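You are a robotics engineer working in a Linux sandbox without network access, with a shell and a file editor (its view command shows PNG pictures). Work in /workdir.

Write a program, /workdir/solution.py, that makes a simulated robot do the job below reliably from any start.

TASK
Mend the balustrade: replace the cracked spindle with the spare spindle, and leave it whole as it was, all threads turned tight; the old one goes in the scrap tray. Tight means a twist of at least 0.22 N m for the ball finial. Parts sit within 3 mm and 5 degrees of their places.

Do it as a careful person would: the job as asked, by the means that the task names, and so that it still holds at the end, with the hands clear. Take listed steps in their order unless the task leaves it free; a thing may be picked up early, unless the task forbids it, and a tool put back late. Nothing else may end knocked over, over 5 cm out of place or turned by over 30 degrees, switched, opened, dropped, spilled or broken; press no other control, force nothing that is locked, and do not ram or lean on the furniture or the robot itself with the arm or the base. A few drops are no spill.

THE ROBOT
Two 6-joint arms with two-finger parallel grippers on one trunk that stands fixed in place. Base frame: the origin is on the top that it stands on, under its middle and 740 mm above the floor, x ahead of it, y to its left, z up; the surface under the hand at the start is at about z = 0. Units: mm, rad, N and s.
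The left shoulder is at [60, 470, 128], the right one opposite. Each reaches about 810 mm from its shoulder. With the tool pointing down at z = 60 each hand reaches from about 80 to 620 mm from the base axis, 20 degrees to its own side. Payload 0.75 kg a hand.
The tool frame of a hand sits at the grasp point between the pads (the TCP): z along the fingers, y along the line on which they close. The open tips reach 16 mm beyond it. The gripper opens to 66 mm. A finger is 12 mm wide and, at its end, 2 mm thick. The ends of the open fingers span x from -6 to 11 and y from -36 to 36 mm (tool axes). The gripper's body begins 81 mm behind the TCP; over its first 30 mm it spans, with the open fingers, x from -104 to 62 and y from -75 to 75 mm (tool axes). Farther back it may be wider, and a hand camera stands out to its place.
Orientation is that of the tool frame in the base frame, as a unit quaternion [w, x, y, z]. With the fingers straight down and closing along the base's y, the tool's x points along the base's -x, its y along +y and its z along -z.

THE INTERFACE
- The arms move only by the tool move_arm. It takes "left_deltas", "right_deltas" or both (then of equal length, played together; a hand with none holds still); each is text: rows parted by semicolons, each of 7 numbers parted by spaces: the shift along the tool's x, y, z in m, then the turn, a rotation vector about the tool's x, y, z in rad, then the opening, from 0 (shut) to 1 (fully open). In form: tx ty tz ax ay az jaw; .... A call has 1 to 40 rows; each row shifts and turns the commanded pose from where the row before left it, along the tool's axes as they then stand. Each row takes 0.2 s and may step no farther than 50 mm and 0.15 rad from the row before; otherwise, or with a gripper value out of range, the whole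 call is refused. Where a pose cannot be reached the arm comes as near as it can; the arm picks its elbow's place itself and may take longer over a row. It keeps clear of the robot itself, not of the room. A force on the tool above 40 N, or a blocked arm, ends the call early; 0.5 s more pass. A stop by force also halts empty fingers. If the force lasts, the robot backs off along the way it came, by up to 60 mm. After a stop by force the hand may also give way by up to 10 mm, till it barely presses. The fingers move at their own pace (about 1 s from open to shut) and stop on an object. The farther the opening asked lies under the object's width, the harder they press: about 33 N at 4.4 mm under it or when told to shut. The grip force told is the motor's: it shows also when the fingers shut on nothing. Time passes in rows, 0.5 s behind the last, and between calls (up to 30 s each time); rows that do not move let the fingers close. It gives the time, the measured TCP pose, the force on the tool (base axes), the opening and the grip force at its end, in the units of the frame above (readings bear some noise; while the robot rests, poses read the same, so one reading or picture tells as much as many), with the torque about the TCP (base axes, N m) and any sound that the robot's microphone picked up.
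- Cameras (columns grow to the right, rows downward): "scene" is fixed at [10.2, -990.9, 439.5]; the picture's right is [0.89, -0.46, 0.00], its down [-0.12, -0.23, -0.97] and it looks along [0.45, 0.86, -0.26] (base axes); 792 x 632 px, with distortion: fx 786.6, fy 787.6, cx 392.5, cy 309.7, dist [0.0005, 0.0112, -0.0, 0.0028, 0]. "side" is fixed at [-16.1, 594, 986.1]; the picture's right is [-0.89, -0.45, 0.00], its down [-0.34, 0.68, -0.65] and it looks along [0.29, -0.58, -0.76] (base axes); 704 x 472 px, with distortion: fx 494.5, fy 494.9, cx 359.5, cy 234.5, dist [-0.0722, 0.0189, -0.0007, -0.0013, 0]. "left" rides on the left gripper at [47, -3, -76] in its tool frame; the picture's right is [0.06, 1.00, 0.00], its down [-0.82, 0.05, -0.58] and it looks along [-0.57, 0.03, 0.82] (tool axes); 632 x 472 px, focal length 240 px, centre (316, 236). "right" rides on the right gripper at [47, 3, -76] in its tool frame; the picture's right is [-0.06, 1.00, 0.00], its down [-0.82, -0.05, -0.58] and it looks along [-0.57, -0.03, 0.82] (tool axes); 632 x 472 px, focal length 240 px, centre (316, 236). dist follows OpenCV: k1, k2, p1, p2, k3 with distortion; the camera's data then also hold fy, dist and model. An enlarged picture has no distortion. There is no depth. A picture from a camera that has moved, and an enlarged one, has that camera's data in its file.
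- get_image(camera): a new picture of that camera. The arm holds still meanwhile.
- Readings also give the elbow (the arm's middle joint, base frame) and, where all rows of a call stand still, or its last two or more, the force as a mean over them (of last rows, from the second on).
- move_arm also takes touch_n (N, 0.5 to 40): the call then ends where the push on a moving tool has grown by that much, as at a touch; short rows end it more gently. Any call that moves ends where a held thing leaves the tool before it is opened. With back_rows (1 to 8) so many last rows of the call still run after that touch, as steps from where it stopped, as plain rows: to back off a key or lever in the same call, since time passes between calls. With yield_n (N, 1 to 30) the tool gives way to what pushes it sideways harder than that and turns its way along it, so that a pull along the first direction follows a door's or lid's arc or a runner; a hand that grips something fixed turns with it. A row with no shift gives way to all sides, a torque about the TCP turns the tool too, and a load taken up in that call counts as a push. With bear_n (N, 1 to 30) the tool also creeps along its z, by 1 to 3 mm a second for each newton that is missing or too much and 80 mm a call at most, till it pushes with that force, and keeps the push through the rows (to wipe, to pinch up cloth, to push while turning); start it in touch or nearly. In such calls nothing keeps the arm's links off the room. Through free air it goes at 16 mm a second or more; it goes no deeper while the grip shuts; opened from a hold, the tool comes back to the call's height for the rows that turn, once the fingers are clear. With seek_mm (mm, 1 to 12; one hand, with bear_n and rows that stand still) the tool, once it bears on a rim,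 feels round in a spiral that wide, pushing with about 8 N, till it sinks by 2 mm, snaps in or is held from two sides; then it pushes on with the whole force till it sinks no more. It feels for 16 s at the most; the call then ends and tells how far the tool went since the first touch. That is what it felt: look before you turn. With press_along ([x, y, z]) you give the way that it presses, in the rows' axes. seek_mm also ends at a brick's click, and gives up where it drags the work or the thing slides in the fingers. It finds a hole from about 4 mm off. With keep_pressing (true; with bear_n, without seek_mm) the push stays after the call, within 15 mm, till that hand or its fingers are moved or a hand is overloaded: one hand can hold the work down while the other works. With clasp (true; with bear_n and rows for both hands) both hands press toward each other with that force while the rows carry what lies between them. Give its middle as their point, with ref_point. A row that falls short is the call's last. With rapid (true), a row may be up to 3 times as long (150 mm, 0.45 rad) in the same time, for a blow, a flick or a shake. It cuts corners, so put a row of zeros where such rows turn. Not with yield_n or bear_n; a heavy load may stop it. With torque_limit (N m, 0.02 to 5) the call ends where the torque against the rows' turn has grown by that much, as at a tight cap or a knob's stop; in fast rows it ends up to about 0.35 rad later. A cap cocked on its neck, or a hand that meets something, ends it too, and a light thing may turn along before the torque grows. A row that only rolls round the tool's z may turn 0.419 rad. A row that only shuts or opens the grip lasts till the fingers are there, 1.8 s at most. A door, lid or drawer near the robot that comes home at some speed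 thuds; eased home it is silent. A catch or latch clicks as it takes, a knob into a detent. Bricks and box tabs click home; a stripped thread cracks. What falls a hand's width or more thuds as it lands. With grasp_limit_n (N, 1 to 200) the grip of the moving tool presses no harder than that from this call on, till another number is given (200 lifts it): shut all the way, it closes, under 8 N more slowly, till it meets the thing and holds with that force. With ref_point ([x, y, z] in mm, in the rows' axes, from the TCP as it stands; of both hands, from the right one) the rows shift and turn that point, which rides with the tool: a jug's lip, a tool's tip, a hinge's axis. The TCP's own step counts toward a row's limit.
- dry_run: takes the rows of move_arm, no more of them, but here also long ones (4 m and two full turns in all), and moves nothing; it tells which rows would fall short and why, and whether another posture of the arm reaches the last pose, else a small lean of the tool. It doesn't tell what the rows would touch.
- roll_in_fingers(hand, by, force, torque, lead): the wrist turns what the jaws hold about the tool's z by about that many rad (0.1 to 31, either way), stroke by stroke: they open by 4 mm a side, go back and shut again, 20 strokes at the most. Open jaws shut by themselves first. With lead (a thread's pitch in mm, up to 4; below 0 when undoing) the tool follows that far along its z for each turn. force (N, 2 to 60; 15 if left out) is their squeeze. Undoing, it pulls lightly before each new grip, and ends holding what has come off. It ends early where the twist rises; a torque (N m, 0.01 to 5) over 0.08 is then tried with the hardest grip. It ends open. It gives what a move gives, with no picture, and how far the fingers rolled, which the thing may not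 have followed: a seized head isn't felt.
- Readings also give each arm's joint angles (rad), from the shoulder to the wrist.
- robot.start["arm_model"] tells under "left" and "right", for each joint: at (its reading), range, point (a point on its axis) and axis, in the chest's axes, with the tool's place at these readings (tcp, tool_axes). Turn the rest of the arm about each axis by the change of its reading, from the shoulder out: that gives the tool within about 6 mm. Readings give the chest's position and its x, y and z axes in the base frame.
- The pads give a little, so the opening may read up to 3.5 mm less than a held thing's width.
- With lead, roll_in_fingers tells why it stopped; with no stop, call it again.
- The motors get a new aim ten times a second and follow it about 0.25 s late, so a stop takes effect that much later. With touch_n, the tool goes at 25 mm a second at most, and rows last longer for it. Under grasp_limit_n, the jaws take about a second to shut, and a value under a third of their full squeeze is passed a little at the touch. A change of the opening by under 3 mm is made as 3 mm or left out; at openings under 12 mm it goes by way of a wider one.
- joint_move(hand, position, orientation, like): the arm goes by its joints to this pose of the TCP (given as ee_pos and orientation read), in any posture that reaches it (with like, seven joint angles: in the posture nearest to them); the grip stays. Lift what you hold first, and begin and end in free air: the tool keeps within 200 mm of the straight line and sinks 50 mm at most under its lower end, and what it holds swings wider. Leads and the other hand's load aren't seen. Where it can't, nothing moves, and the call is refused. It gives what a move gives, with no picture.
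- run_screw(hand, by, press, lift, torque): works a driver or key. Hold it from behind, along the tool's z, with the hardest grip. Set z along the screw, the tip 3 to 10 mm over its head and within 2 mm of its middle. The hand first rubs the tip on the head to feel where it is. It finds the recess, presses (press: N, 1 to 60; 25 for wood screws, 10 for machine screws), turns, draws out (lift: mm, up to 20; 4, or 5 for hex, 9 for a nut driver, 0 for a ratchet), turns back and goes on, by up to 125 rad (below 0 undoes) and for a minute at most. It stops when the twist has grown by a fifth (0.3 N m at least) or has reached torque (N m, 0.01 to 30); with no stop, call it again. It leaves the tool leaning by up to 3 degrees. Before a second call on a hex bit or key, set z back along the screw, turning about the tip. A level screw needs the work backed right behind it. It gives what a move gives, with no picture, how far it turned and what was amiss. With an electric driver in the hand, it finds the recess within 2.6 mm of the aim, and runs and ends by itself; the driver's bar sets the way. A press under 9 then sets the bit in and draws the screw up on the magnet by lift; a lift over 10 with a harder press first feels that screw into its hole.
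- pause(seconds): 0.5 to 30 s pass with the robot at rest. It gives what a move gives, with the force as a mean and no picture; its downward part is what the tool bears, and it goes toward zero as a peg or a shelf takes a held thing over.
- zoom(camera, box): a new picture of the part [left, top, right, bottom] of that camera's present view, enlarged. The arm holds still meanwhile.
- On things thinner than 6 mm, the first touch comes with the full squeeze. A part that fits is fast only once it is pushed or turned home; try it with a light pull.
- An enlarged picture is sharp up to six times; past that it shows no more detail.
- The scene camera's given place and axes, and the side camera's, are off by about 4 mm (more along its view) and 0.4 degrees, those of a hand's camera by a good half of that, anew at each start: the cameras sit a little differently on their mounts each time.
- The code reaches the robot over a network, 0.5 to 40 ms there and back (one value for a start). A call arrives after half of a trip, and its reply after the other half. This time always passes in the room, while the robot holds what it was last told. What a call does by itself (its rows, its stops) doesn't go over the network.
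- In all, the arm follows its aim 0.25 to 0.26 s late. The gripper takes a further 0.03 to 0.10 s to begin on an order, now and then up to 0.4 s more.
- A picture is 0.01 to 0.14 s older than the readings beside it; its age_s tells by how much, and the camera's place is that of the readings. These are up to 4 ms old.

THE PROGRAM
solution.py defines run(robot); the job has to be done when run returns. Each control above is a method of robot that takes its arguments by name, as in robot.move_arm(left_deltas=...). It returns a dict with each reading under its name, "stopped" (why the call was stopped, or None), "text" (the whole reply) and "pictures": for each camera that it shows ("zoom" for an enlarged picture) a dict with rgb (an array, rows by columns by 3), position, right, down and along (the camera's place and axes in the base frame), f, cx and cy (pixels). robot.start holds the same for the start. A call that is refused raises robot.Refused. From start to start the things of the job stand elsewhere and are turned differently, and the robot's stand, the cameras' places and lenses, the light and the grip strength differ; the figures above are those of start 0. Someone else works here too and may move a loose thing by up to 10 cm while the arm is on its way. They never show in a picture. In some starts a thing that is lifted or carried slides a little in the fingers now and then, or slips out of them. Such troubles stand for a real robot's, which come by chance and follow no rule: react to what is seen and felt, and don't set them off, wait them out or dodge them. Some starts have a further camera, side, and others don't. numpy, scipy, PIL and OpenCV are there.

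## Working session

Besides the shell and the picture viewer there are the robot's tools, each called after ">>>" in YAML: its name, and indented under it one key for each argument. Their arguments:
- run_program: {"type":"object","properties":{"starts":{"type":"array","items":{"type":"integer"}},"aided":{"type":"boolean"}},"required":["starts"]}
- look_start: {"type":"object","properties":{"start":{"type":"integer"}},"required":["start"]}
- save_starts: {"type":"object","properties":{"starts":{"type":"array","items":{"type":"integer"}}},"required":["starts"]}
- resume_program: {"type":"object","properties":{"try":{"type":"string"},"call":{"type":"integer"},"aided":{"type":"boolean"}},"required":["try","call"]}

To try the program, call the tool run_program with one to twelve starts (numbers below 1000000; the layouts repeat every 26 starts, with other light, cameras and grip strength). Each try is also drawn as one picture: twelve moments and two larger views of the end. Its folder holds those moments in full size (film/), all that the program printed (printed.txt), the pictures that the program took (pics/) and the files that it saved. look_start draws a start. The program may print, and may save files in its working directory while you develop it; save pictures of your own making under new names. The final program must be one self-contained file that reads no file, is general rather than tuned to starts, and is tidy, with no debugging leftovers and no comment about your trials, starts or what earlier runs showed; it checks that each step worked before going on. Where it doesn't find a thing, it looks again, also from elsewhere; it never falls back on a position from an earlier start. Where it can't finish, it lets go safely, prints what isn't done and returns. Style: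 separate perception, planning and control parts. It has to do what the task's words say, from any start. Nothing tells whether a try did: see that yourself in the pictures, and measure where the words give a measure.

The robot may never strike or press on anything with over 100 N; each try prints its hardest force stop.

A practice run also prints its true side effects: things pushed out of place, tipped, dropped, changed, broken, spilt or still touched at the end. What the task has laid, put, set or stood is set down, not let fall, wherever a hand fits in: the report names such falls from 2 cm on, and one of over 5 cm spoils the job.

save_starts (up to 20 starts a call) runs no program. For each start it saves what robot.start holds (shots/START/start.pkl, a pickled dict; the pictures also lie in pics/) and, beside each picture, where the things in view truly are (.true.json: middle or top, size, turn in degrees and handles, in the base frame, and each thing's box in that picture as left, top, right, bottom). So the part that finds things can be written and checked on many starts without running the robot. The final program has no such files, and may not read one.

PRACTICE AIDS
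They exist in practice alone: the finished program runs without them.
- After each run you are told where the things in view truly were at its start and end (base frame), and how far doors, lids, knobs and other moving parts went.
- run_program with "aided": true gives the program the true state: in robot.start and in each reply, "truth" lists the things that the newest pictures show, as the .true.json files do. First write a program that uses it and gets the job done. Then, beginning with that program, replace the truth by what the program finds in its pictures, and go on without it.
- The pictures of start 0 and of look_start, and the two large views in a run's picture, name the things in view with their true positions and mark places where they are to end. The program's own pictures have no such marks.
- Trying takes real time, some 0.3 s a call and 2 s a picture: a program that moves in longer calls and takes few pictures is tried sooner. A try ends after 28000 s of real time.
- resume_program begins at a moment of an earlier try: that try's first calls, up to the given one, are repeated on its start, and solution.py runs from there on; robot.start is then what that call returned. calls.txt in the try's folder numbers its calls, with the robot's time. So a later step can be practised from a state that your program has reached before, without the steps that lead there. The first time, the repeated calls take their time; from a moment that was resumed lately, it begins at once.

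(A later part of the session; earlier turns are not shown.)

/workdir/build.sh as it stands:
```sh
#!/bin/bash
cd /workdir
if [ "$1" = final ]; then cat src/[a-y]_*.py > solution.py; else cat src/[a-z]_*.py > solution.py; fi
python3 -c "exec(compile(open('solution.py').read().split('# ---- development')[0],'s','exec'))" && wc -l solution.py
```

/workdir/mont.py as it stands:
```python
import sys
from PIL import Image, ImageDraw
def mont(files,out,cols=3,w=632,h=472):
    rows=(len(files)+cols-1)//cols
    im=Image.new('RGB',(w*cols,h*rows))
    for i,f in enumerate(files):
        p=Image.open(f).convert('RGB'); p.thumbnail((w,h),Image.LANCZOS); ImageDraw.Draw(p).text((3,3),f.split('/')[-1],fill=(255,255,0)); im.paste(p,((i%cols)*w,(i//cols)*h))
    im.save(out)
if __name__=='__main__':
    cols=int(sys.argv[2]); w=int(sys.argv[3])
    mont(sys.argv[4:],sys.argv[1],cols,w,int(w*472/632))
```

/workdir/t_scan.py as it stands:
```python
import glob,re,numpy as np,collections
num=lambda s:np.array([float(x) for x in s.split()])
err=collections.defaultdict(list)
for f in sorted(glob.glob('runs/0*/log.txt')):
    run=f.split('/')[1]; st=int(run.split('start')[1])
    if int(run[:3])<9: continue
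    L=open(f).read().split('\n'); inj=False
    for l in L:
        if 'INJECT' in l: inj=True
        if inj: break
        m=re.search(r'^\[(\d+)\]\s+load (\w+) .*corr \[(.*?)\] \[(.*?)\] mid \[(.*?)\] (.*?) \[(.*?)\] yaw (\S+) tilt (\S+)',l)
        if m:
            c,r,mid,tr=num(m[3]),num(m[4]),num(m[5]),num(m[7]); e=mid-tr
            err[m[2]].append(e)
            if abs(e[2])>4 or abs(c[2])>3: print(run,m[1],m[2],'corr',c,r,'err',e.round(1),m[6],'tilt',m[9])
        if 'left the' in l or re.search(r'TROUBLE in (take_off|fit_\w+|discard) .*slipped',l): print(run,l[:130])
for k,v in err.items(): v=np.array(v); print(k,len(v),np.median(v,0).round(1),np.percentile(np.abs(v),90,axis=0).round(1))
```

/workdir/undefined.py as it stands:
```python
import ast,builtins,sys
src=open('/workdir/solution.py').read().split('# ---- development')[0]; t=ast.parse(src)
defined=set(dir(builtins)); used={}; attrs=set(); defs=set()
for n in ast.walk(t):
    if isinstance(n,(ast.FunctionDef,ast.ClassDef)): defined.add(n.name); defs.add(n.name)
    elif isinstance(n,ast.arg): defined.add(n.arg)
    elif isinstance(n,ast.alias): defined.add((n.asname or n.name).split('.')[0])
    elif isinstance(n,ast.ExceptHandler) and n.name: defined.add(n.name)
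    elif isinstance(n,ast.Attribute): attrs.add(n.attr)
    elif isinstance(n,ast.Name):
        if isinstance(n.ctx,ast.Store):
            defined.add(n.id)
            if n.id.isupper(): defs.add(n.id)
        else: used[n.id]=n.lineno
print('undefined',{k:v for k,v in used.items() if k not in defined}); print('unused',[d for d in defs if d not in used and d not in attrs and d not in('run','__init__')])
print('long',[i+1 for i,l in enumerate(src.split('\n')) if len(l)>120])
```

>>> run_program:
  starts: [3001,3002,3003,3004,3005,3006,3007,3008,3009,3010,3011,3012]
  aided: true

```text
start 3001: the program ran to its end; ended at 1223 s after 682 calls; force stops 0; side effects: none; picture: runs/027_start3001/film.png
truly, at the start (base frame, mm): spindle middle [285.0, 37.0, 71.0], turned -90.0 degrees; spindle middle [285.0, -21.0, 71.0], turned -90.0 degrees; spare spindle middle [148.0, -244.0, 75.0], turned -64.0 degrees; spindle middle [285.0, -137.0, 71.0], turned -90.0 degrees; top rail middle [285.0, -50.0, 130.0], turned -90.0 degrees; ball finial middle [285.0, 95.0, 159.0], turned -90.0 degrees; ball finial middle [285.0, -195.0, 159.0], turned -90.0 degrees; cracked spindle middle [285.0, -79.0, 71.0], turned -90.0 degrees; gallery scrap top [285.0, 295.0, 4.0], turned -90.0 degrees; drilled block middle [148.0, -244.0, 13.0], turned -64.0 degrees; scrap tray middle [285.0, 295.0, 18.0], turned -90.0 degrees
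truly, at the end (base frame, mm): spindle middle [285.0, 37.0, 71.0], turned -90.0 degrees; spindle middle [285.0, -21.0, 71.0], turned -90.0 degrees; spare spindle middle [285.0, -79.0, 71.0], turned -43.0 degrees; spindle middle [285.0, -137.0, 71.0], turned -90.0 degrees; top rail middle [285.0, -51.0, 130.0], turned -90.0 degrees; ball finial middle [285.0, 95.0, 159.0], turned 99.0 degrees; ball finial middle [285.0, -195.0, 160.0], turned 141.0 degrees; cracked spindle middle [283.0, 299.0, 14.0], turned -3.0 degrees; scrap tray middle [285.0, 294.0, 18.0], turned -90.0 degrees; drilled block middle [148.0, -245.0, 13.0], turned -64.0 degrees; leaflet middle [593.0, -407.0, 133.0], turned -79.0 degrees

start 3002: the program ran to its end; ended at 1244 s after 690 calls; force stops 0; side effects: none; picture: runs/027_start3002/film.png
truly, at the start (base frame, mm): spindle middle [285.0, 37.0, 71.0], turned -90.0 degrees; spindle middle [285.0, -21.0, 71.0], turned -90.0 degrees; spare spindle middle [278.0, -359.0, 75.0], turned -57.0 degrees; spindle middle [285.0, -137.0, 71.0], turned -90.0 degrees; top rail middle [285.0, -50.0, 130.0], turned -90.0 degrees; ball finial middle [285.0, 95.0, 159.0], turned -90.0 degrees; ball finial middle [285.0, -195.0, 159.0], turned -90.0 degrees; cracked spindle middle [285.0, -79.0, 71.0], turned -90.0 degrees; gallery scrap top [285.0, 295.0, 4.0], turned -90.0 degrees; drilled block middle [278.0, -359.0, 13.0], turned -57.0 degrees; scrap tray middle [285.0, 295.0, 18.0], turned -90.0 degrees
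truly, at the end (base frame, mm): spindle middle [285.0, 37.0, 71.0], turned -90.0 degrees; spindle middle [285.0, -21.0, 71.0], turned -90.0 degrees; spare spindle middle [285.0, -79.0, 71.0], turned 6.0 degrees; spindle middle [285.0, -137.0, 71.0], turned -90.0 degrees; top rail middle [285.0, -50.0, 130.0], turned -90.0 degrees; ball finial middle [285.0, 95.0, 159.0], turned 100.0 degrees; ball finial middle [285.0, -195.0, 159.0], turned 132.0 degrees; cracked spindle middle [284.0, 300.0, 14.0], turned -3.0 degrees; gallery scrap top [285.0, 295.0, 4.0], turned -90.0 degrees; drilled block middle [278.0, -359.0, 13.0], turned -57.0 degrees; scrap tray middle [285.0, 295.0, 18.0], turned -90.0 degrees

start 3003: the program ran to its end; ended at 1267 s after 678 calls; force stops 0; side effects: none; picture: runs/027_start3003/film.png
truly, at the start (base frame, mm): spindle middle [135.0, -13.0, 71.0], turned -90.0 degrees; spindle middle [135.0, -71.0, 71.0], turned -90.0 degrees; spare spindle middle [9.0, -256.0, 75.0], turned -102.0 degrees; spindle middle [135.0, -187.0, 71.0], turned -90.0 degrees; top rail middle [135.0, -100.0, 130.0], turned -90.0 degrees; ball finial middle [135.0, 45.0, 159.0], turned -90.0 degrees; ball finial middle [135.0, -245.0, 159.0], turned -90.0 degrees; cracked spindle middle [135.0, -129.0, 71.0], turned -90.0 degrees; gallery scrap top [135.0, 245.0, 4.0], turned -90.0 degrees; leaflet middle [392.0, -386.0, 133.0], turned -106.0 degrees; scrap tray middle [135.0, 245.0, 18.0], turned -90.0 degrees
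truly, at the end (base frame, mm): spindle middle [135.0, -13.0, 71.0], turned -90.0 degrees; spindle middle [135.0, -71.0, 71.0], turned -90.0 degrees; spare spindle middle [135.0, -129.0, 71.0], turned -115.0 degrees; spindle middle [135.0, -187.0, 71.0], turned -90.0 degrees; top rail middle [135.0, -100.0, 130.0], turned -90.0 degrees; ball finial middle [135.0, 45.0, 159.0], turned 90.0 degrees; ball finial middle [135.0, -245.0, 160.0], turned 41.0 degrees; cracked spindle middle [135.0, 262.0, 14.0], turned 177.0 degrees; gallery scrap top [135.0, 246.0, 4.0], turned -90.0 degrees; leaflet middle [392.0, -386.0, 133.0], turned -106.0 degrees; scrap tray middle [135.0, 246.0, 18.0], turned -90.0 degrees; drilled block middle [9.0, -257.0, 13.0], turned -102.0 degrees

start 3004: the program ran to its end; ended at 1228 s after 676 calls; force stops 0; side effects: none; picture: runs/027_start3004/film.png
truly, at the start (base frame, mm): spindle middle [285.0, 37.0, 71.0], turned -90.0 degrees; spindle middle [285.0, -21.0, 71.0], turned -90.0 degrees; spare spindle middle [218.0, -281.0, 75.0], turned -104.0 degrees; spindle middle [285.0, -137.0, 71.0], turned -90.0 degrees; top rail middle [285.0, -50.0, 130.0], turned -90.0 degrees; ball finial middle [285.0, 95.0, 159.0], turned -90.0 degrees; ball finial middle [285.0, -195.0, 159.0], turned -90.0 degrees; cracked spindle middle [285.0, -79.0, 71.0], turned -90.0 degrees; gallery scrap top [285.0, 295.0, 4.0], turned -90.0 degrees; drilled block middle [218.0, -281.0, 13.0], turned -104.0 degrees; scrap tray middle [285.0, 295.0, 18.0], turned -90.0 degrees
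truly, at the end (base frame, mm): spindle middle [285.0, 37.0, 71.0], turned -90.0 degrees; spindle middle [285.0, -21.0, 71.0], turned -90.0 degrees; spare spindle middle [285.0, -79.0, 71.0], turned -64.0 degrees; spindle middle [285.0, -137.0, 71.0], turned -90.0 degrees; top rail middle [285.0, -50.0, 130.0], turned -90.0 degrees; ball finial middle [285.0, 95.0, 160.0], turned 110.0 degrees; ball finial middle [285.0, -195.0, 160.0], turned 142.0 degrees; cracked spindle middle [285.0, 302.0, 14.0], turned -3.0 degrees; gallery scrap top [285.0, 295.0, 4.0], turned -90.0 degrees; drilled block middle [218.0, -281.0, 13.0], turned -104.0 degrees; scrap tray middle [285.0, 295.0, 18.0], turned -90.0 degrees

start 3005: the program ran to its end; ended at 1255 s after 714 calls; force stops 0; side effects: none; picture: runs/027_start3005/film.png
truly, at the start (base frame, mm): spindle middle [235.0, -13.0, 71.0], turned -90.0 degrees; spindle middle [235.0, -71.0, 71.0], turned -90.0 degrees; spare spindle middle [308.0, -361.0, 75.0], turned -80.0 degrees; spindle middle [235.0, -187.0, 71.0], turned -90.0 degrees; top rail middle [235.0, -100.0, 130.0], turned -90.0 degrees; ball finial middle [235.0, 45.0, 159.0], turned -90.0 degrees; ball finial middle [235.0, -245.0, 159.0], turned -90.0 degrees; cracked spindle middle [235.0, -129.0, 71.0], turned -90.0 degrees; gallery scrap top [235.0, 245.0, 4.0], turned -90.0 degrees; drilled block middle [308.0, -361.0, 13.0], turned -80.0 degrees; scrap tray middle [235.0, 245.0, 18.0], turned -90.0 degrees; leaflet middle [588.0, -470.0, 133.0], turned -82.0 degrees
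truly, at the end (base frame, mm): spindle middle [235.0, -13.0, 71.0], turned -90.0 degrees; spindle middle [235.0, -71.0, 71.0], turned -90.0 degrees; spare spindle middle [235.0, -129.0, 71.0], turned -14.0 degrees; spindle middle [235.0, -187.0, 71.0], turned -90.0 degrees; top rail middle [234.0, -99.0, 130.0], turned -90.0 degrees; ball finial middle [235.0, 45.0, 159.0], turned 43.0 degrees; ball finial middle [235.0, -245.0, 159.0], turned 81.0 degrees; cracked spindle middle [235.0, 250.0, 14.0], turned -3.0 degrees; gallery scrap top [235.0, 245.0, 4.0], turned -90.0 degrees; drilled block middle [307.0, -362.0, 13.0], turned -80.0 degrees; scrap tray middle [235.0, 245.0, 18.0], turned -90.0 degrees; leaflet middle [588.0, -470.0, 133.0], turned -82.0 degrees

start 3006: the program ran to its end; ended at 1243 s after 662 calls; force stops 0; side effects: none; picture: runs/027_start3006/film.png
truly, at the start (base frame, mm): spindle middle [135.0, -13.0, 71.0], turned -90.0 degrees; spindle middle [135.0, -71.0, 71.0], turned -90.0 degrees; spare spindle middle [-4.0, -308.0, 75.0], turned -98.0 degrees; spindle middle [135.0, -187.0, 71.0], turned -90.0 degrees; top rail middle [135.0, -100.0, 130.0], turned -90.0 degrees; ball finial middle [135.0, 45.0, 159.0], turned -90.0 degrees; ball finial middle [135.0, -245.0, 159.0], turned -90.0 degrees; cracked spindle middle [135.0, -129.0, 71.0], turned -90.0 degrees; gallery scrap top [135.0, 245.0, 4.0], turned -90.0 degrees; leaflet middle [405.0, -336.0, 133.0], turned -89.0 degrees; scrap tray middle [135.0, 245.0, 18.0], turned -90.0 degrees; drilled block middle [-4.0, -308.0, 13.0], turned -98.0 degrees
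truly, at the end (base frame, mm): spindle middle [135.0, -13.0, 71.0], turned -90.0 degrees; spindle middle [135.0, -71.0, 71.0], turned -90.0 degrees; spare spindle middle [135.0, -129.0, 71.0], turned -122.0 degrees; spindle middle [135.0, -187.0, 71.0], turned -90.0 degrees; top rail middle [135.0, -101.0, 130.0], turned -90.0 degrees; ball finial middle [135.0, 45.0, 159.0], turned -150.0 degrees; ball finial middle [135.0, -245.0, 159.0], turned -11.0 degrees; cracked spindle middle [135.0, 263.0, 14.0], turned 177.0 degrees; gallery scrap top [135.0, 245.0, 4.0], turned -90.0 degrees; leaflet middle [405.0, -336.0, 133.0], turned -89.0 degrees; scrap tray middle [135.0, 245.0, 18.0], turned -90.0 degrees; drilled block middle [-4.0, -308.0, 13.0], turned -98.0 degrees

start 3007: the program ran to its end; ended at 1256 s after 722 calls; force stops 0; side effects: none; picture: runs/027_start3007/film.png
truly, at the start (base frame, mm): spindle middle [285.0, 37.0, 71.0], turned -90.0 degrees; spindle middle [285.0, -21.0, 71.0], turned -90.0 degrees; spare spindle middle [231.0, -323.0, 75.0], turned -122.0 degrees; spindle middle [285.0, -137.0, 71.0], turned -90.0 degrees; top rail middle [285.0, -50.0, 130.0], turned -90.0 degrees; ball finial middle [285.0, 95.0, 159.0], turned -90.0 degrees; ball finial middle [285.0, -195.0, 159.0], turned -90.0 degrees; cracked spindle middle [285.0, -79.0, 71.0], turned -90.0 degrees; gallery scrap top [285.0, 295.0, 4.0], turned -90.0 degrees; drilled block middle [231.0, -323.0, 13.0], turned -122.0 degrees; scrap tray middle [285.0, 295.0, 18.0], turned -90.0 degrees; leaflet middle [581.0, -441.0, 133.0], turned -83.0 degrees
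truly, at the end (base frame, mm): spindle middle [285.0, 37.0, 71.0], turned -90.0 degrees; spindle middle [285.0, -21.0, 71.0], turned -90.0 degrees; spare spindle middle [285.0, -80.0, 71.0], turned -75.0 degrees; spindle middle [285.0, -137.0, 71.0], turned -90.0 degrees; top rail middle [284.0, -50.0, 130.0], turned -90.0 degrees; ball finial middle [285.0, 95.0, 159.0], turned 97.0 degrees; ball finial middle [285.0, -195.0, 160.0], turned 117.0 degrees; cracked spindle middle [285.0, 300.0, 14.0], turned -3.0 degrees; gallery scrap top [285.0, 295.0, 4.0], turned -90.0 degrees; drilled block middle [230.0, -324.0, 13.0], turned -122.0 degrees; scrap tray middle [285.0, 295.0, 18.0], turned -90.0 degrees; leaflet middle [581.0, -441.0, 133.0], turned -83.0 degrees

start 3008: the program ran to its end; ended at 1195 s after 661 calls; force stops 0; side effects: none; picture: runs/027_start3008/film.png
truly, at the start (base frame, mm): spindle middle [285.0, 37.0, 71.0], turned -90.0 degrees; spindle middle [285.0, -21.0, 71.0], turned -90.0 degrees; spare spindle middle [249.0, -361.0, 75.0], turned -75.0 degrees; spindle middle [285.0, -137.0, 71.0], turned -90.0 degrees; top rail middle [285.0, -50.0, 130.0], turned -90.0 degrees; ball finial middle [285.0, 95.0, 159.0], turned -90.0 degrees; ball finial middle [285.0, -195.0, 159.0], turned -90.0 degrees; cracked spindle middle [285.0, -79.0, 71.0], turned -90.0 degrees; gallery scrap top [285.0, 295.0, 4.0], turned -90.0 degrees; drilled block middle [249.0, -361.0, 13.0], turned -75.0 degrees; scrap tray middle [285.0, 295.0, 18.0], turned -90.0 degrees; leaflet middle [629.0, -261.0, 133.0], turned -110.0 degrees
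truly, at the end (base frame, mm): spindle middle [285.0, 37.0, 71.0], turned -90.0 degrees; spindle middle [285.0, -21.0, 71.0], turned -90.0 degrees; spare spindle middle [285.0, -80.0, 71.0], turned -15.0 degrees; spindle middle [285.0, -137.0, 71.0], turned -90.0 degrees; top rail middle [286.0, -51.0, 130.0], turned -90.0 degrees; ball finial middle [285.0, 95.0, 159.0], turned 104.0 degrees; ball finial middle [285.0, -195.0, 160.0], turned 102.0 degrees; cracked spindle middle [284.0, 299.0, 14.0], turned -3.0 degrees; gallery scrap top [285.0, 295.0, 4.0], turned -90.0 degrees; drilled block middle [248.0, -361.0, 13.0], turned -75.0 degrees; scrap tray middle [285.0, 295.0, 18.0], turned -90.0 degrees

start 3009: the program ran to its end; ended at 1210 s after 667 calls; force stops 0; side effects: none; picture: runs/027_start3009/film.png
truly, at the start (base frame, mm): spindle middle [285.0, 37.0, 71.0], turned -90.0 degrees; spindle middle [285.0, -21.0, 71.0], turned -90.0 degrees; spare spindle middle [189.0, -319.0, 75.0], turned -111.0 degrees; spindle middle [285.0, -137.0, 71.0], turned -90.0 degrees; top rail middle [285.0, -50.0, 130.0], turned -90.0 degrees; ball finial middle [285.0, 95.0, 159.0], turned -90.0 degrees; ball finial middle [285.0, -195.0, 159.0], turned -90.0 degrees; cracked spindle middle [285.0, -79.0, 71.0], turned -90.0 degrees; gallery scrap top [285.0, 295.0, 4.0], turned -90.0 degrees; drilled block middle [189.0, -319.0, 13.0], turned -111.0 degrees; scrap tray middle [285.0, 295.0, 18.0], turned -90.0 degrees; leaflet middle [529.0, -449.0, 133.0], turned -82.0 degrees
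truly, at the end (base frame, mm): spindle middle [285.0, 37.0, 71.0], turned -90.0 degrees; spindle middle [285.0, -21.0, 71.0], turned -90.0 degrees; spare spindle middle [285.0, -79.0, 71.0], turned -72.0 degrees; spindle middle [285.0, -137.0, 71.0], turned -90.0 degrees; top rail middle [285.0, -50.0, 130.0], turned -90.0 degrees; ball finial middle [285.0, 95.0, 159.0], turned 127.0 degrees; ball finial middle [285.0, -195.0, 160.0], turned 115.0 degrees; cracked spindle middle [285.0, 301.0, 14.0], turned -2.0 degrees; gallery scrap top [285.0, 295.0, 4.0], turned -90.0 degrees; drilled block middle [188.0, -319.0, 13.0], turned -111.0 degrees; scrap tray middle [285.0, 295.0, 18.0], turned -90.0 degrees; leaflet middle [529.0, -449.0, 133.0], turned -82.0 degrees

start 3010: the program ran to its end; ended at 1182 s after 662 calls; force stops 0; side effects: none; picture: runs/027_start3010/film.png
truly, at the start (base frame, mm): spindle middle [285.0, 37.0, 71.0], turned -90.0 degrees; spindle middle [285.0, -21.0, 71.0], turned -90.0 degrees; spare spindle middle [383.0, -378.0, 75.0], turned -123.0 degrees; spindle middle [285.0, -137.0, 71.0], turned -90.0 degrees; top rail middle [285.0, -50.0, 130.0], turned -90.0 degrees; ball finial middle [285.0, 95.0, 159.0], turned -90.0 degrees; ball finial middle [285.0, -195.0, 159.0], turned -90.0 degrees; cracked spindle middle [285.0, -79.0, 71.0], turned -90.0 degrees; gallery scrap top [285.0, 295.0, 4.0], turned -90.0 degrees; scrap tray middle [285.0, 295.0, 18.0], turned -90.0 degrees; drilled block middle [383.0, -378.0, 13.0], turned -123.0 degrees
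truly, at the end (base frame, mm): spindle middle [285.0, 37.0, 71.0], turned -90.0 degrees; spindle middle [285.0, -21.0, 71.0], turned -90.0 degrees; spare spindle middle [285.0, -79.0, 71.0], turned -48.0 degrees; spindle middle [285.0, -137.0, 71.0], turned -90.0 degrees; top rail middle [285.0, -50.0, 130.0], turned -90.0 degrees; ball finial middle [285.0, 95.0, 159.0], turned 85.0 degrees; ball finial middle [285.0, -195.0, 160.0], turned 135.0 degrees; cracked spindle middle [283.0, 299.0, 14.0], turned -3.0 degrees; gallery scrap top [285.0, 295.0, 4.0], turned -90.0 degrees; scrap tray middle [285.0, 295.0, 18.0], turned -90.0 degrees; drilled block middle [383.0, -378.0, 13.0], turned -123.0 degrees

start 3011: the program ran to its end; ended at 1218 s after 680 calls; force stops 0; side effects: none; picture: runs/027_start3011/film.png
truly, at the start (base frame, mm): spindle middle [235.0, -13.0, 71.0], turned -90.0 degrees; spindle middle [235.0, -71.0, 71.0], turned -90.0 degrees; spare spindle middle [191.0, -375.0, 75.0], turned -100.0 degrees; spindle middle [235.0, -187.0, 71.0], turned -90.0 degrees; top rail middle [235.0, -100.0, 130.0], turned -90.0 degrees; ball finial middle [235.0, 45.0, 159.0], turned -90.0 degrees; ball finial middle [235.0, -245.0, 159.0], turned -90.0 degrees; cracked spindle middle [235.0, -129.0, 71.0], turned -90.0 degrees; gallery scrap top [235.0, 245.0, 4.0], turned -90.0 degrees; leaflet middle [471.0, -421.0, 133.0], turned -82.0 degrees; drilled block middle [191.0, -375.0, 13.0], turned -100.0 degrees; scrap tray middle [235.0, 245.0, 18.0], turned -90.0 degrees
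truly, at the end (base frame, mm): spindle middle [235.0, -13.0, 71.0], turned -90.0 degrees; spindle middle [235.0, -71.0, 71.0], turned -90.0 degrees; spare spindle middle [235.0, -129.0, 71.0], turned -46.0 degrees; spindle middle [235.0, -187.0, 71.0], turned -90.0 degrees; top rail middle [235.0, -100.0, 130.0], turned -90.0 degrees; ball finial middle [235.0, 45.0, 159.0], turned 88.0 degrees; ball finial middle [235.0, -245.0, 160.0], turned 113.0 degrees; cracked spindle middle [233.0, 253.0, 14.0], turned -2.0 degrees; gallery scrap top [235.0, 245.0, 4.0], turned -90.0 degrees; drilled block middle [191.0, -375.0, 13.0], turned -100.0 degrees; leaflet middle [471.0, -421.0, 133.0], turned -82.0 degrees; scrap tray middle [235.0, 245.0, 18.0], turned -90.0 degrees

start 3012: the program ran to its end; ended at 1188 s after 662 calls; force stops 0; side effects: none; picture: runs/027_start3012/film.png
truly, at the start (base frame, mm): spindle middle [285.0, 87.0, 71.0], turned -90.0 degrees; spindle middle [285.0, 29.0, 71.0], turned -90.0 degrees; spare spindle middle [296.0, -326.0, 75.0], turned -99.0 degrees; spindle middle [285.0, -87.0, 71.0], turned -90.0 degrees; top rail middle [285.0, 0.0, 130.0], turned -90.0 degrees; ball finial middle [285.0, 145.0, 159.0], turned -90.0 degrees; ball finial middle [285.0, -145.0, 159.0], turned -90.0 degrees; cracked spindle middle [285.0, -29.0, 71.0], turned -90.0 degrees; gallery scrap top [285.0, 345.0, 4.0], turned -90.0 degrees; drilled block middle [296.0, -326.0, 13.0], turned -99.0 degrees; scrap tray middle [285.0, 345.0, 18.0], turned -90.0 degrees
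truly, at the end (base frame, mm): spindle middle [285.0, 87.0, 71.0], turned -90.0 degrees; spindle middle [285.0, 29.0, 71.0], turned -90.0 degrees; spare spindle middle [285.0, -29.0, 71.0], turned -42.0 degrees; spindle middle [285.0, -87.0, 71.0], turned -90.0 degrees; top rail middle [285.0, 0.0, 130.0], turned -90.0 degrees; ball finial middle [285.0, 145.0, 160.0], turned 100.0 degrees; ball finial middle [285.0, -145.0, 160.0], turned 108.0 degrees; cracked spindle middle [284.0, 348.0, 14.0], turned -3.0 degrees; gallery scrap top [285.0, 345.0, 4.0], turned -90.0 degrees; scrap tray middle [285.0, 345.0, 18.0], turned -90.0 degrees; drilled block middle [296.0, -326.0, 13.0], turned -99.0 degrees; leaflet middle [603.0, -411.0, 133.0], turned -88.0 degrees
```

```bash
cd /workdir; grep -H -E "TROUBLE in (take_off|fit_|discard|survey|tell)|thud|CPU [0-9]+ s" runs/027*/log.txt | sed -E 's/runs\///; s/\/log.txt//; s/ +/ /g' | cut -c1-150 | head -30; grep -h "CPU total" runs/027*/log.txt | tr '\n' ';'; echo; python3 t_scan.py | grep -E "^027" | cut -c1-150
```

```text
027_start3001:[46] CPU 6 s, wall 21
027_start3002:[46] CPU 6 s, wall 23
027_start3003:[44] CPU 5 s, wall 23
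027_start3003:[377] TROUBLE in fit_rail the rail is not where it was
027_start3004:[47] CPU 6 s, wall 13
027_start3005:[46] CPU 6 s, wall 23
027_start3005:[394] TROUBLE in fit_rail the rail slipped out of the fingers
027_start3006:[43] CPU 7 s, wall 25
027_start3007:[47] CPU 6 s, wall 24
027_start3008:[47] CPU 6 s, wall 14
027_start3009:[45] CPU 5 s, wall 14
027_start3010:[45] CPU 6 s, wall 14
027_start3011:[48] CPU 6 s, wall 19
027_start3012:[47] CPU 6 s, wall 23
[681] CPU total 65 most 6;[689] CPU total 64 most 6;[677] CPU total 69 most 5;[675] CPU total 64 most 6;[713] CPU total 68 most 6;[661] CPU total 71 most 7;[721] CPU total 64 most 6;[660] CPU total 65 most 6;[666] CPU total 65 most 5;[661] CPU total 65 most 6;[679] CPU total 68 most 6;[661] CPU total 67 most 6;
027_start3003 563 finial corr [-0.9  0.3 -4.2] [-0. -0. -0.] err [ 0.   0.2 -0.1] ball finial tilt 4
027_start3005 230 finial corr [1.4 0.  3.1] [ -0.4   0.5 120.5] err [1.2 0.7 0.7] ball finial tilt 0
027_start3005 [394]   CALL move_arm {'grasp_limit_n': 200} | stopped in row 1 (right hand): the held thing left the tool; the commanded pose is 
027_start3005 [394] TROUBLE in fit_rail the rail slipped out of the fingers
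027_start3005 602 finial corr [ 0.1  0.3 -4.4] [-0. -0. -0.] err [0.1 0.8 1. ] ball finial tilt 2
027_start3006 217 finial corr [1.6 0.1 3.1] [  0.8   0.2 153. ] err [1.2 0.7 1.5] ball finial tilt 1
027_start3006 561 finial corr [ 0.2 -0.4 -3.1] [-0. -0.  0.] err [1.1 0.6 2.2] ball finial tilt 1
027_start3011 226 finial corr [3.3 0.  3.6] [  0.4  -0.2 118.2] err [ 0.4 -0.3  0.8] ball finial tilt 2
```

```bash
cd /workdir && ./build.sh final && python3 undefined.py && cp solution.py bak/final_v2.py && md5sum solution.py && sed -n 1,30p solution.py && grep -n -i -E "debug|trial|truth|aided|inject|earlier run|open\(|pickle|import " solution.py
```

```text
2088 solution.py
undefined {}
unused []
long []
f7570b6fa43fbb0e3a2138d53bc5b0e2  solution.py
"""Mend the balustrade: swap the cracked spindle for the spare one.

The finials are unscrewed and the rail is lifted off; the cracked spindle is laid in the scrap tray and the spare
takes its place; then the rail goes back and the finials are turned tight.

The file has four parts (geometry, perception, planning and control), followed by the job itself. Lengths are in mm.
Poses are 4 x 4 matrices in the work frame, which lies on the table under the rail's middle, with y along the rail.
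A reading is the tool's pose as the motors tell it, in the robot's base frame; the hand cameras show the true one.
"""
import numpy as np
import cv2
from scipy.spatial.transform import Rotation

# ======================================================================================
# Geometry
# ======================================================================================

UP = np.array([0.0, 0.0, 1.0])
DEG = np.pi / 180


def unit(v):
    v = np.asarray(v, float)
    return v / np.maximum(np.linalg.norm(v, axis=-1, keepdims=True), 1e-12)


def rot(vector):
    return cv2.Rodrigues(np.asarray(vector, float))[0]


10:import numpy as np
11:import cv2
12:from scipy.spatial.transform import Rotation
```

>>> run_program:
  starts: [4013,4014,4015,4016,4017,4018,4019,4020,4021,4022,4023,4024]

```text
start 4013: the program ran to its end; ended at 1212 s after 694 calls; force stops 0; side effects: none; picture: runs/028_start4013/film.png
truly, at the start (base frame, mm): spindle middle [285.0, 37.0, 71.0], turned -90.0 degrees; spindle middle [285.0, -21.0, 71.0], turned -90.0 degrees; spare spindle middle [339.0, -344.0, 75.0], turned -87.0 degrees; spindle middle [285.0, -137.0, 71.0], turned -90.0 degrees; top rail middle [285.0, -50.0, 130.0], turned -90.0 degrees; ball finial middle [285.0, 95.0, 159.0], turned -90.0 degrees; ball finial middle [285.0, -195.0, 159.0], turned -90.0 degrees; cracked spindle middle [285.0, -79.0, 71.0], turned -90.0 degrees; gallery scrap top [285.0, 295.0, 4.0], turned -90.0 degrees; drilled block middle [339.0, -344.0, 13.0], turned -87.0 degrees; scrap tray middle [285.0, 295.0, 18.0], turned -90.0 degrees
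truly, at the end (base frame, mm): spindle middle [285.0, 37.0, 71.0], turned -90.0 degrees; spindle middle [285.0, -21.0, 71.0], turned -90.0 degrees; spare spindle middle [285.0, -80.0, 71.0], turned -18.0 degrees; spindle middle [285.0, -137.0, 71.0], turned -90.0 degrees; top rail middle [284.0, -51.0, 130.0], turned -90.0 degrees; ball finial middle [285.0, 95.0, 159.0], turned 93.0 degrees; ball finial middle [285.0, -195.0, 160.0], turned 8.0 degrees; cracked spindle middle [284.0, 299.0, 14.0], turned -3.0 degrees; gallery scrap top [285.0, 295.0, 4.0], turned -90.0 degrees; drilled block middle [338.0, -343.0, 13.0], turned -87.0 degrees; scrap tray middle [285.0, 295.0, 18.0], turned -90.0 degrees

start 4014: the program ran to its end; ended at 1207 s after 666 calls; force stops 0; side effects: none; picture: runs/028_start4014/film.png
truly, at the start (base frame, mm): spindle middle [285.0, 37.0, 71.0], turned -90.0 degrees; spindle middle [285.0, -21.0, 71.0], turned -90.0 degrees; spare spindle middle [231.0, -372.0, 75.0], turned -64.0 degrees; spindle middle [285.0, -137.0, 71.0], turned -90.0 degrees; top rail middle [285.0, -50.0, 130.0], turned -90.0 degrees; ball finial middle [285.0, 95.0, 159.0], turned -90.0 degrees; ball finial middle [285.0, -195.0, 159.0], turned -90.0 degrees; cracked spindle middle [285.0, -79.0, 71.0], turned -90.0 degrees; gallery scrap top [285.0, 295.0, 4.0], turned -90.0 degrees; drilled block middle [231.0, -372.0, 13.0], turned -64.0 degrees; scrap tray middle [285.0, 295.0, 18.0], turned -90.0 degrees
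truly, at the end (base frame, mm): spindle middle [285.0, 37.0, 71.0], turned -90.0 degrees; spindle middle [285.0, -21.0, 71.0], turned -90.0 degrees; spare spindle middle [285.0, -79.0, 71.0], turned -4.0 degrees; spindle middle [285.0, -137.0, 71.0], turned -90.0 degrees; top rail middle [285.0, -51.0, 130.0], turned -90.0 degrees; ball finial middle [285.0, 95.0, 160.0], turned 94.0 degrees; ball finial middle [285.0, -195.0, 160.0], turned 143.0 degrees; cracked spindle middle [283.0, 301.0, 14.0], turned -3.0 degrees; gallery scrap top [285.0, 294.0, 4.0], turned -90.0 degrees; drilled block middle [232.0, -372.0, 13.0], turned -64.0 degrees; scrap tray middle [285.0, 294.0, 18.0], turned -90.0 degrees; leaflet middle [594.0, -440.0, 133.0], turned -99.0 degrees

start 4015: the program ran to its end; ended at 1239 s after 679 calls; force stops 0; side effects: none; picture: runs/028_start4015/film.png
truly, at the start (base frame, mm): spindle middle [285.0, 37.0, 71.0], turned -90.0 degrees; spindle middle [285.0, -21.0, 71.0], turned -90.0 degrees; spare spindle middle [148.0, -244.0, 75.0], turned -64.0 degrees; spindle middle [285.0, -137.0, 71.0], turned -90.0 degrees; top rail middle [285.0, -50.0, 130.0], turned -90.0 degrees; ball finial middle [285.0, 95.0, 159.0], turned -90.0 degrees; ball finial middle [285.0, -195.0, 159.0], turned -90.0 degrees; cracked spindle middle [285.0, -79.0, 71.0], turned -90.0 degrees; gallery scrap top [285.0, 295.0, 4.0], turned -90.0 degrees; drilled block middle [148.0, -244.0, 13.0], turned -64.0 degrees; scrap tray middle [285.0, 295.0, 18.0], turned -90.0 degrees; leaflet middle [593.0, -407.0, 133.0], turned -79.0 degrees
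truly, at the end (base frame, mm): spindle middle [285.0, 37.0, 71.0], turned -90.0 degrees; spindle middle [285.0, -21.0, 71.0], turned -90.0 degrees; spare spindle middle [285.0, -79.0, 71.0], turned -43.0 degrees; spindle middle [285.0, -137.0, 71.0], turned -90.0 degrees; top rail middle [285.0, -51.0, 130.0], turned -90.0 degrees; ball finial middle [285.0, 95.0, 159.0], turned 78.0 degrees; ball finial middle [285.0, -195.0, 160.0], turned 132.0 degrees; cracked spindle middle [290.0, 298.0, 14.0], turned 0.0 degrees; gallery scrap top [291.0, 296.0, 4.0], turned -89.0 degrees; scrap tray middle [291.0, 296.0, 18.0], turned -89.0 degrees; drilled block middle [148.0, -244.0, 13.0], turned -64.0 degrees; leaflet middle [593.0, -407.0, 133.0], turned -79.0 degrees

start 4016: the program ran to its end; ended at 681 s after 417 calls; force stops 0; side effects: none; picture: runs/028_start4016/film.png
truly, at the start (base frame, mm): spindle middle [285.0, 37.0, 71.0], turned -90.0 degrees; spindle middle [285.0, -21.0, 71.0], turned -90.0 degrees; spare spindle middle [278.0, -359.0, 75.0], turned -57.0 degrees; spindle middle [285.0, -137.0, 71.0], turned -90.0 degrees; top rail middle [285.0, -50.0, 130.0], turned -90.0 degrees; ball finial middle [285.0, 95.0, 159.0], turned -90.0 degrees; ball finial middle [285.0, -195.0, 159.0], turned -90.0 degrees; cracked spindle middle [285.0, -79.0, 71.0], turned -90.0 degrees; gallery scrap top [285.0, 295.0, 4.0], turned -90.0 degrees; drilled block middle [278.0, -359.0, 13.0], turned -57.0 degrees; scrap tray middle [285.0, 295.0, 18.0], turned -90.0 degrees
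truly, at the end (base frame, mm): spindle middle [285.0, 37.0, 71.0], turned -90.0 degrees; spindle middle [285.0, -21.0, 71.0], turned -90.0 degrees; spare spindle middle [285.0, -79.0, 71.0], turned 6.0 degrees; spindle middle [285.0, -137.0, 71.0], turned -90.0 degrees; top rail middle [200.0, -180.0, 8.0], turned -91.0 degrees; ball finial middle [438.0, 122.0, 22.0], turned -15.0 degrees; ball finial middle [396.0, -298.0, 22.0], turned -17.0 degrees; cracked spindle middle [285.0, 301.0, 14.0], turned -3.0 degrees; gallery scrap top [285.0, 295.0, 4.0], turned -90.0 degrees; drilled block middle [278.0, -359.0, 13.0], turned -57.0 degrees; scrap tray middle [285.0, 295.0, 18.0], turned -90.0 degrees
Not done: put the rail back, as the rail could not be taken as it lay.
Not done: the later steps, so the balustrade is not mended.

start 4017: the program ran to its end; ended at 1239 s after 699 calls; force stops 0; side effects: none; picture: runs/028_start4017/film.png
truly, at the start (base frame, mm): spindle middle [135.0, -13.0, 71.0], turned -90.0 degrees; spindle middle [135.0, -71.0, 71.0], turned -90.0 degrees; spare spindle middle [9.0, -256.0, 75.0], turned -102.0 degrees; spindle middle [135.0, -187.0, 71.0], turned -90.0 degrees; top rail middle [135.0, -100.0, 130.0], turned -90.0 degrees; ball finial middle [135.0, 45.0, 159.0], turned -90.0 degrees; ball finial middle [135.0, -245.0, 159.0], turned -90.0 degrees; cracked spindle middle [135.0, -129.0, 71.0], turned -90.0 degrees; gallery scrap top [135.0, 245.0, 4.0], turned -90.0 degrees; leaflet middle [392.0, -386.0, 133.0], turned -106.0 degrees; drilled block middle [9.0, -256.0, 13.0], turned -102.0 degrees; scrap tray middle [135.0, 245.0, 18.0], turned -90.0 degrees
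truly, at the end (base frame, mm): spindle middle [135.0, -13.0, 71.0], turned -90.0 degrees; spindle middle [135.0, -71.0, 71.0], turned -90.0 degrees; spare spindle middle [135.0, -129.0, 71.0], turned -114.0 degrees; spindle middle [135.0, -187.0, 71.0], turned -90.0 degrees; top rail middle [135.0, -101.0, 130.0], turned -90.0 degrees; ball finial middle [135.0, 45.0, 159.0], turned -147.0 degrees; ball finial middle [135.0, -245.0, 159.0], turned 93.0 degrees; cracked spindle middle [133.0, 262.0, 14.0], turned 178.0 degrees; gallery scrap top [131.0, 245.0, 4.0], turned -90.0 degrees; leaflet middle [392.0, -386.0, 133.0], turned -106.0 degrees; scrap tray middle [131.0, 245.0, 18.0], turned -90.0 degrees; drilled block middle [9.0, -256.0, 13.0], turned -102.0 degrees

start 4018: the program ran to its end; ended at 1231 s after 689 calls; force stops 0; side effects: none; picture: runs/028_start4018/film.png
truly, at the start (base frame, mm): spindle middle [285.0, 37.0, 71.0], turned -90.0 degrees; spindle middle [285.0, -21.0, 71.0], turned -90.0 degrees; spare spindle middle [218.0, -281.0, 75.0], turned -104.0 degrees; spindle middle [285.0, -137.0, 71.0], turned -90.0 degrees; top rail middle [285.0, -50.0, 130.0], turned -90.0 degrees; ball finial middle [285.0, 95.0, 159.0], turned -90.0 degrees; ball finial middle [285.0, -195.0, 159.0], turned -90.0 degrees; cracked spindle middle [285.0, -79.0, 71.0], turned -90.0 degrees; gallery scrap top [285.0, 295.0, 4.0], turned -90.0 degrees; drilled block middle [218.0, -281.0, 13.0], turned -104.0 degrees; scrap tray middle [285.0, 295.0, 18.0], turned -90.0 degrees
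truly, at the end (base frame, mm): spindle middle [285.0, 37.0, 71.0], turned -90.0 degrees; spindle middle [285.0, -21.0, 71.0], turned -90.0 degrees; spare spindle middle [285.0, -79.0, 71.0], turned -64.0 degrees; spindle middle [285.0, -137.0, 71.0], turned -90.0 degrees; top rail middle [285.0, -50.0, 130.0], turned -90.0 degrees; ball finial middle [285.0, 95.0, 159.0], turned 133.0 degrees; ball finial middle [285.0, -195.0, 160.0], turned 122.0 degrees; cracked spindle middle [284.0, 299.0, 14.0], turned -3.0 degrees; gallery scrap top [285.0, 295.0, 4.0], turned -90.0 degrees; drilled block middle [218.0, -281.0, 13.0], turned -104.0 degrees; scrap tray middle [285.0, 295.0, 18.0], turned -90.0 degrees

start 4019: the program ran to its end; ended at 1216 s after 677 calls; force stops 0; side effects: none; picture: runs/028_start4019/film.png
truly, at the start (base frame, mm): spindle middle [235.0, -13.0, 71.0], turned -90.0 degrees; spindle middle [235.0, -71.0, 71.0], turned -90.0 degrees; spare spindle middle [308.0, -361.0, 75.0], turned -80.0 degrees; spindle middle [235.0, -187.0, 71.0], turned -90.0 degrees; top rail middle [235.0, -100.0, 130.0], turned -90.0 degrees; ball finial middle [235.0, 45.0, 159.0], turned -90.0 degrees; ball finial middle [235.0, -245.0, 159.0], turned -90.0 degrees; cracked spindle middle [235.0, -129.0, 71.0], turned -90.0 degrees; gallery scrap top [235.0, 245.0, 4.0], turned -90.0 degrees; drilled block middle [308.0, -361.0, 13.0], turned -80.0 degrees; scrap tray middle [235.0, 245.0, 18.0], turned -90.0 degrees; leaflet middle [588.0, -470.0, 133.0], turned -82.0 degrees
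truly, at the end (base frame, mm): spindle middle [235.0, -13.0, 71.0], turned -90.0 degrees; spindle middle [235.0, -71.0, 71.0], turned -90.0 degrees; spare spindle middle [235.0, -129.0, 71.0], turned -14.0 degrees; spindle middle [235.0, -187.0, 71.0], turned -90.0 degrees; top rail middle [235.0, -100.0, 130.0], turned -90.0 degrees; ball finial middle [235.0, 45.0, 160.0], turned 51.0 degrees; ball finial middle [235.0, -245.0, 160.0], turned 88.0 degrees; cracked spindle middle [236.0, 249.0, 14.0], turned -3.0 degrees; gallery scrap top [235.0, 244.0, 4.0], turned -90.0 degrees; drilled block middle [308.0, -361.0, 13.0], turned -80.0 degrees; scrap tray middle [235.0, 244.0, 18.0], turned -90.0 degrees; leaflet middle [588.0, -470.0, 133.0], turned -82.0 degrees

start 4020: the program ran to its end; ended at 1254 s after 699 calls; force stops 0; side effects: none; picture: runs/028_start4020/film.png
truly, at the start (base frame, mm): spindle middle [135.0, -13.0, 71.0], turned -90.0 degrees; spindle middle [135.0, -71.0, 71.0], turned -90.0 degrees; spare spindle middle [-4.0, -308.0, 75.0], turned -98.0 degrees; spindle middle [135.0, -187.0, 71.0], turned -90.0 degrees; top rail middle [135.0, -100.0, 130.0], turned -90.0 degrees; ball finial middle [135.0, 45.0, 159.0], turned -90.0 degrees; ball finial middle [135.0, -245.0, 159.0], turned -90.0 degrees; cracked spindle middle [135.0, -129.0, 71.0], turned -90.0 degrees; gallery scrap top [135.0, 245.0, 4.0], turned -90.0 degrees; leaflet middle [405.0, -336.0, 133.0], turned -89.0 degrees; scrap tray middle [135.0, 245.0, 18.0], turned -90.0 degrees
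truly, at the end (base frame, mm): spindle middle [135.0, -13.0, 71.0], turned -90.0 degrees; spindle middle [135.0, -71.0, 71.0], turned -90.0 degrees; spare spindle middle [135.0, -129.0, 71.0], turned -122.0 degrees; spindle middle [135.0, -187.0, 71.0], turned -90.0 degrees; top rail middle [136.0, -101.0, 130.0], turned -90.0 degrees; ball finial middle [135.0, 45.0, 159.0], turned 141.0 degrees; ball finial middle [135.0, -245.0, 159.0], turned 114.0 degrees; cracked spindle middle [135.0, 259.0, 14.0], turned 177.0 degrees; gallery scrap top [135.0, 245.0, 4.0], turned -90.0 degrees; leaflet middle [405.0, -336.0, 133.0], turned -89.0 degrees; scrap tray middle [135.0, 245.0, 18.0], turned -90.0 degrees; drilled block middle [-4.0, -308.0, 13.0], turned -98.0 degrees

start 4021: the program ran to its end; ended at 1216 s after 663 calls; force stops 0; side effects: none; picture: runs/028_start4021/film.png
truly, at the start (base frame, mm): spindle middle [285.0, 37.0, 71.0], turned -90.0 degrees; spindle middle [285.0, -21.0, 71.0], turned -90.0 degrees; spare spindle middle [231.0, -323.0, 75.0], turned -122.0 degrees; spindle middle [285.0, -137.0, 71.0], turned -90.0 degrees; top rail middle [285.0, -50.0, 130.0], turned -90.0 degrees; ball finial middle [285.0, 95.0, 159.0], turned -90.0 degrees; ball finial middle [285.0, -195.0, 159.0], turned -90.0 degrees; cracked spindle middle [285.0, -79.0, 71.0], turned -90.0 degrees; gallery scrap top [285.0, 295.0, 4.0], turned -90.0 degrees; scrap tray middle [285.0, 295.0, 18.0], turned -90.0 degrees; drilled block middle [231.0, -323.0, 13.0], turned -122.0 degrees
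truly, at the end (base frame, mm): spindle middle [285.0, 37.0, 71.0], turned -90.0 degrees; spindle middle [285.0, -21.0, 71.0], turned -90.0 degrees; spare spindle middle [285.0, -79.0, 71.0], turned -74.0 degrees; spindle middle [285.0, -137.0, 71.0], turned -90.0 degrees; top rail middle [284.0, -50.0, 130.0], turned -90.0 degrees; ball finial middle [285.0, 95.0, 159.0], turned 94.0 degrees; ball finial middle [285.0, -195.0, 160.0], turned 110.0 degrees; cracked spindle middle [285.0, 300.0, 14.0], turned -3.0 degrees; gallery scrap top [285.0, 295.0, 4.0], turned -90.0 degrees; drilled block middle [231.0, -323.0, 13.0], turned -122.0 degrees; scrap tray middle [285.0, 295.0, 18.0], turned -90.0 degrees; leaflet middle [581.0, -441.0, 133.0], turned -83.0 degrees

start 4022: the program ran to its end; ended at 1244 s after 696 calls; force stops 0; side effects: none; picture: runs/028_start4022/film.png
truly, at the start (base frame, mm): spindle middle [285.0, 37.0, 71.0], turned -90.0 degrees; spindle middle [285.0, -21.0, 71.0], turned -90.0 degrees; spare spindle middle [249.0, -361.0, 75.0], turned -75.0 degrees; spindle middle [285.0, -137.0, 71.0], turned -90.0 degrees; top rail middle [285.0, -50.0, 130.0], turned -90.0 degrees; ball finial middle [285.0, 95.0, 159.0], turned -90.0 degrees; ball finial middle [285.0, -195.0, 159.0], turned -90.0 degrees; cracked spindle middle [285.0, -79.0, 71.0], turned -90.0 degrees; gallery scrap top [285.0, 295.0, 4.0], turned -90.0 degrees; drilled block middle [249.0, -361.0, 13.0], turned -75.0 degrees; scrap tray middle [285.0, 295.0, 18.0], turned -90.0 degrees; leaflet middle [629.0, -261.0, 133.0], turned -110.0 degrees
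truly, at the end (base frame, mm): spindle middle [285.0, 37.0, 71.0], turned -90.0 degrees; spindle middle [285.0, -21.0, 71.0], turned -90.0 degrees; spare spindle middle [284.0, -80.0, 71.0], turned -16.0 degrees; spindle middle [285.0, -137.0, 71.0], turned -90.0 degrees; top rail middle [284.0, -51.0, 130.0], turned -90.0 degrees; ball finial middle [285.0, 95.0, 159.0], turned 106.0 degrees; ball finial middle [285.0, -195.0, 159.0], turned 101.0 degrees; cracked spindle middle [284.0, 299.0, 14.0], turned -3.0 degrees; gallery scrap top [285.0, 294.0, 4.0], turned -90.0 degrees; drilled block middle [248.0, -361.0, 13.0], turned -75.0 degrees; scrap tray middle [285.0, 294.0, 18.0], turned -90.0 degrees

start 4023: the program ran to its end; ended at 1253 s after 715 calls; force stops 0; side effects: none; picture: runs/028_start4023/film.png
truly, at the start (base frame, mm): spindle middle [285.0, 37.0, 71.0], turned -90.0 degrees; spindle middle [285.0, -21.0, 71.0], turned -90.0 degrees; spare spindle middle [189.0, -319.0, 75.0], turned -111.0 degrees; spindle middle [285.0, -137.0, 71.0], turned -90.0 degrees; top rail middle [285.0, -50.0, 130.0], turned -90.0 degrees; ball finial middle [285.0, 95.0, 159.0], turned -90.0 degrees; ball finial middle [285.0, -195.0, 159.0], turned -90.0 degrees; cracked spindle middle [285.0, -79.0, 71.0], turned -90.0 degrees; gallery scrap top [285.0, 295.0, 4.0], turned -90.0 degrees; scrap tray middle [285.0, 295.0, 18.0], turned -90.0 degrees; drilled block middle [189.0, -319.0, 13.0], turned -111.0 degrees; leaflet middle [529.0, -449.0, 133.0], turned -82.0 degrees
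truly, at the end (base frame, mm): spindle middle [285.0, 37.0, 71.0], turned -90.0 degrees; spindle middle [285.0, -21.0, 71.0], turned -90.0 degrees; spare spindle middle [285.0, -79.0, 71.0], turned -72.0 degrees; spindle middle [285.0, -137.0, 71.0], turned -90.0 degrees; top rail middle [286.0, -49.0, 130.0], turned -90.0 degrees; ball finial middle [285.0, 95.0, 160.0], turned -91.0 degrees; ball finial middle [285.0, -195.0, 159.0], turned 118.0 degrees; cracked spindle middle [283.0, 300.0, 14.0], turned -3.0 degrees; drilled block middle [188.0, -320.0, 13.0], turned -111.0 degrees; scrap tray middle [285.0, 295.0, 18.0], turned -90.0 degrees; leaflet middle [529.0, -449.0, 133.0], turned -82.0 degrees

start 4024: the program ran to its end; ended at 1216 s after 706 calls; force stops 0; side effects: none; picture: runs/028_start4024/film.png
truly, at the start (base frame, mm): spindle middle [285.0, 37.0, 71.0], turned -90.0 degrees; spindle middle [285.0, -21.0, 71.0], turned -90.0 degrees; spare spindle middle [383.0, -378.0, 75.0], turned -123.0 degrees; spindle middle [285.0, -137.0, 71.0], turned -90.0 degrees; top rail middle [285.0, -50.0, 130.0], turned -90.0 degrees; ball finial middle [285.0, 95.0, 159.0], turned -90.0 degrees; ball finial middle [285.0, -195.0, 159.0], turned -90.0 degrees; cracked spindle middle [285.0, -79.0, 71.0], turned -90.0 degrees; gallery scrap top [285.0, 295.0, 4.0], turned -90.0 degrees; drilled block middle [383.0, -378.0, 13.0], turned -123.0 degrees; scrap tray middle [285.0, 295.0, 18.0], turned -90.0 degrees
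truly, at the end (base frame, mm): spindle middle [285.0, 37.0, 71.0], turned -90.0 degrees; spindle middle [285.0, -21.0, 71.0], turned -90.0 degrees; spare spindle middle [285.0, -79.0, 71.0], turned -47.0 degrees; spindle middle [285.0, -137.0, 71.0], turned -90.0 degrees; top rail middle [284.0, -51.0, 130.0], turned -90.0 degrees; ball finial middle [285.0, 95.0, 159.0], turned 96.0 degrees; ball finial middle [285.0, -195.0, 159.0], turned 124.0 degrees; cracked spindle middle [284.0, 297.0, 14.0], turned -3.0 degrees; gallery scrap top [285.0, 295.0, 4.0], turned -90.0 degrees; scrap tray middle [285.0, 295.0, 18.0], turned -90.0 degrees; drilled block middle [382.0, -378.0, 13.0], turned -123.0 degrees
```

```bash
cd /workdir; P=runs/028_start4016/pics; ls $P/*.png | tail -32 | xargs -n1 basename | tr '\n' ' '; python3 mont.py /tmp/m.png 3 420 $(ls $P/*_right.png | tail -15 | head -9)
```

```text
065_left.png 160_left.png 163_left.png 167_left.png 187_right.png 268_right.png 270_right.png 274_right.png 290_right.png 304_right.png 309_right.png 312_right.png 325_right.png 337_left.png 350_left.png 356_left.png 358_left.png 371_left.png 376_left.png 381_right.png 385_right.png 398_right.png 406_right.png 424_right.png 427_right.png 431_right.png 437_right.png 442_right.png 446_right.png 450_right.png 454_right.png 458_right.png 
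```

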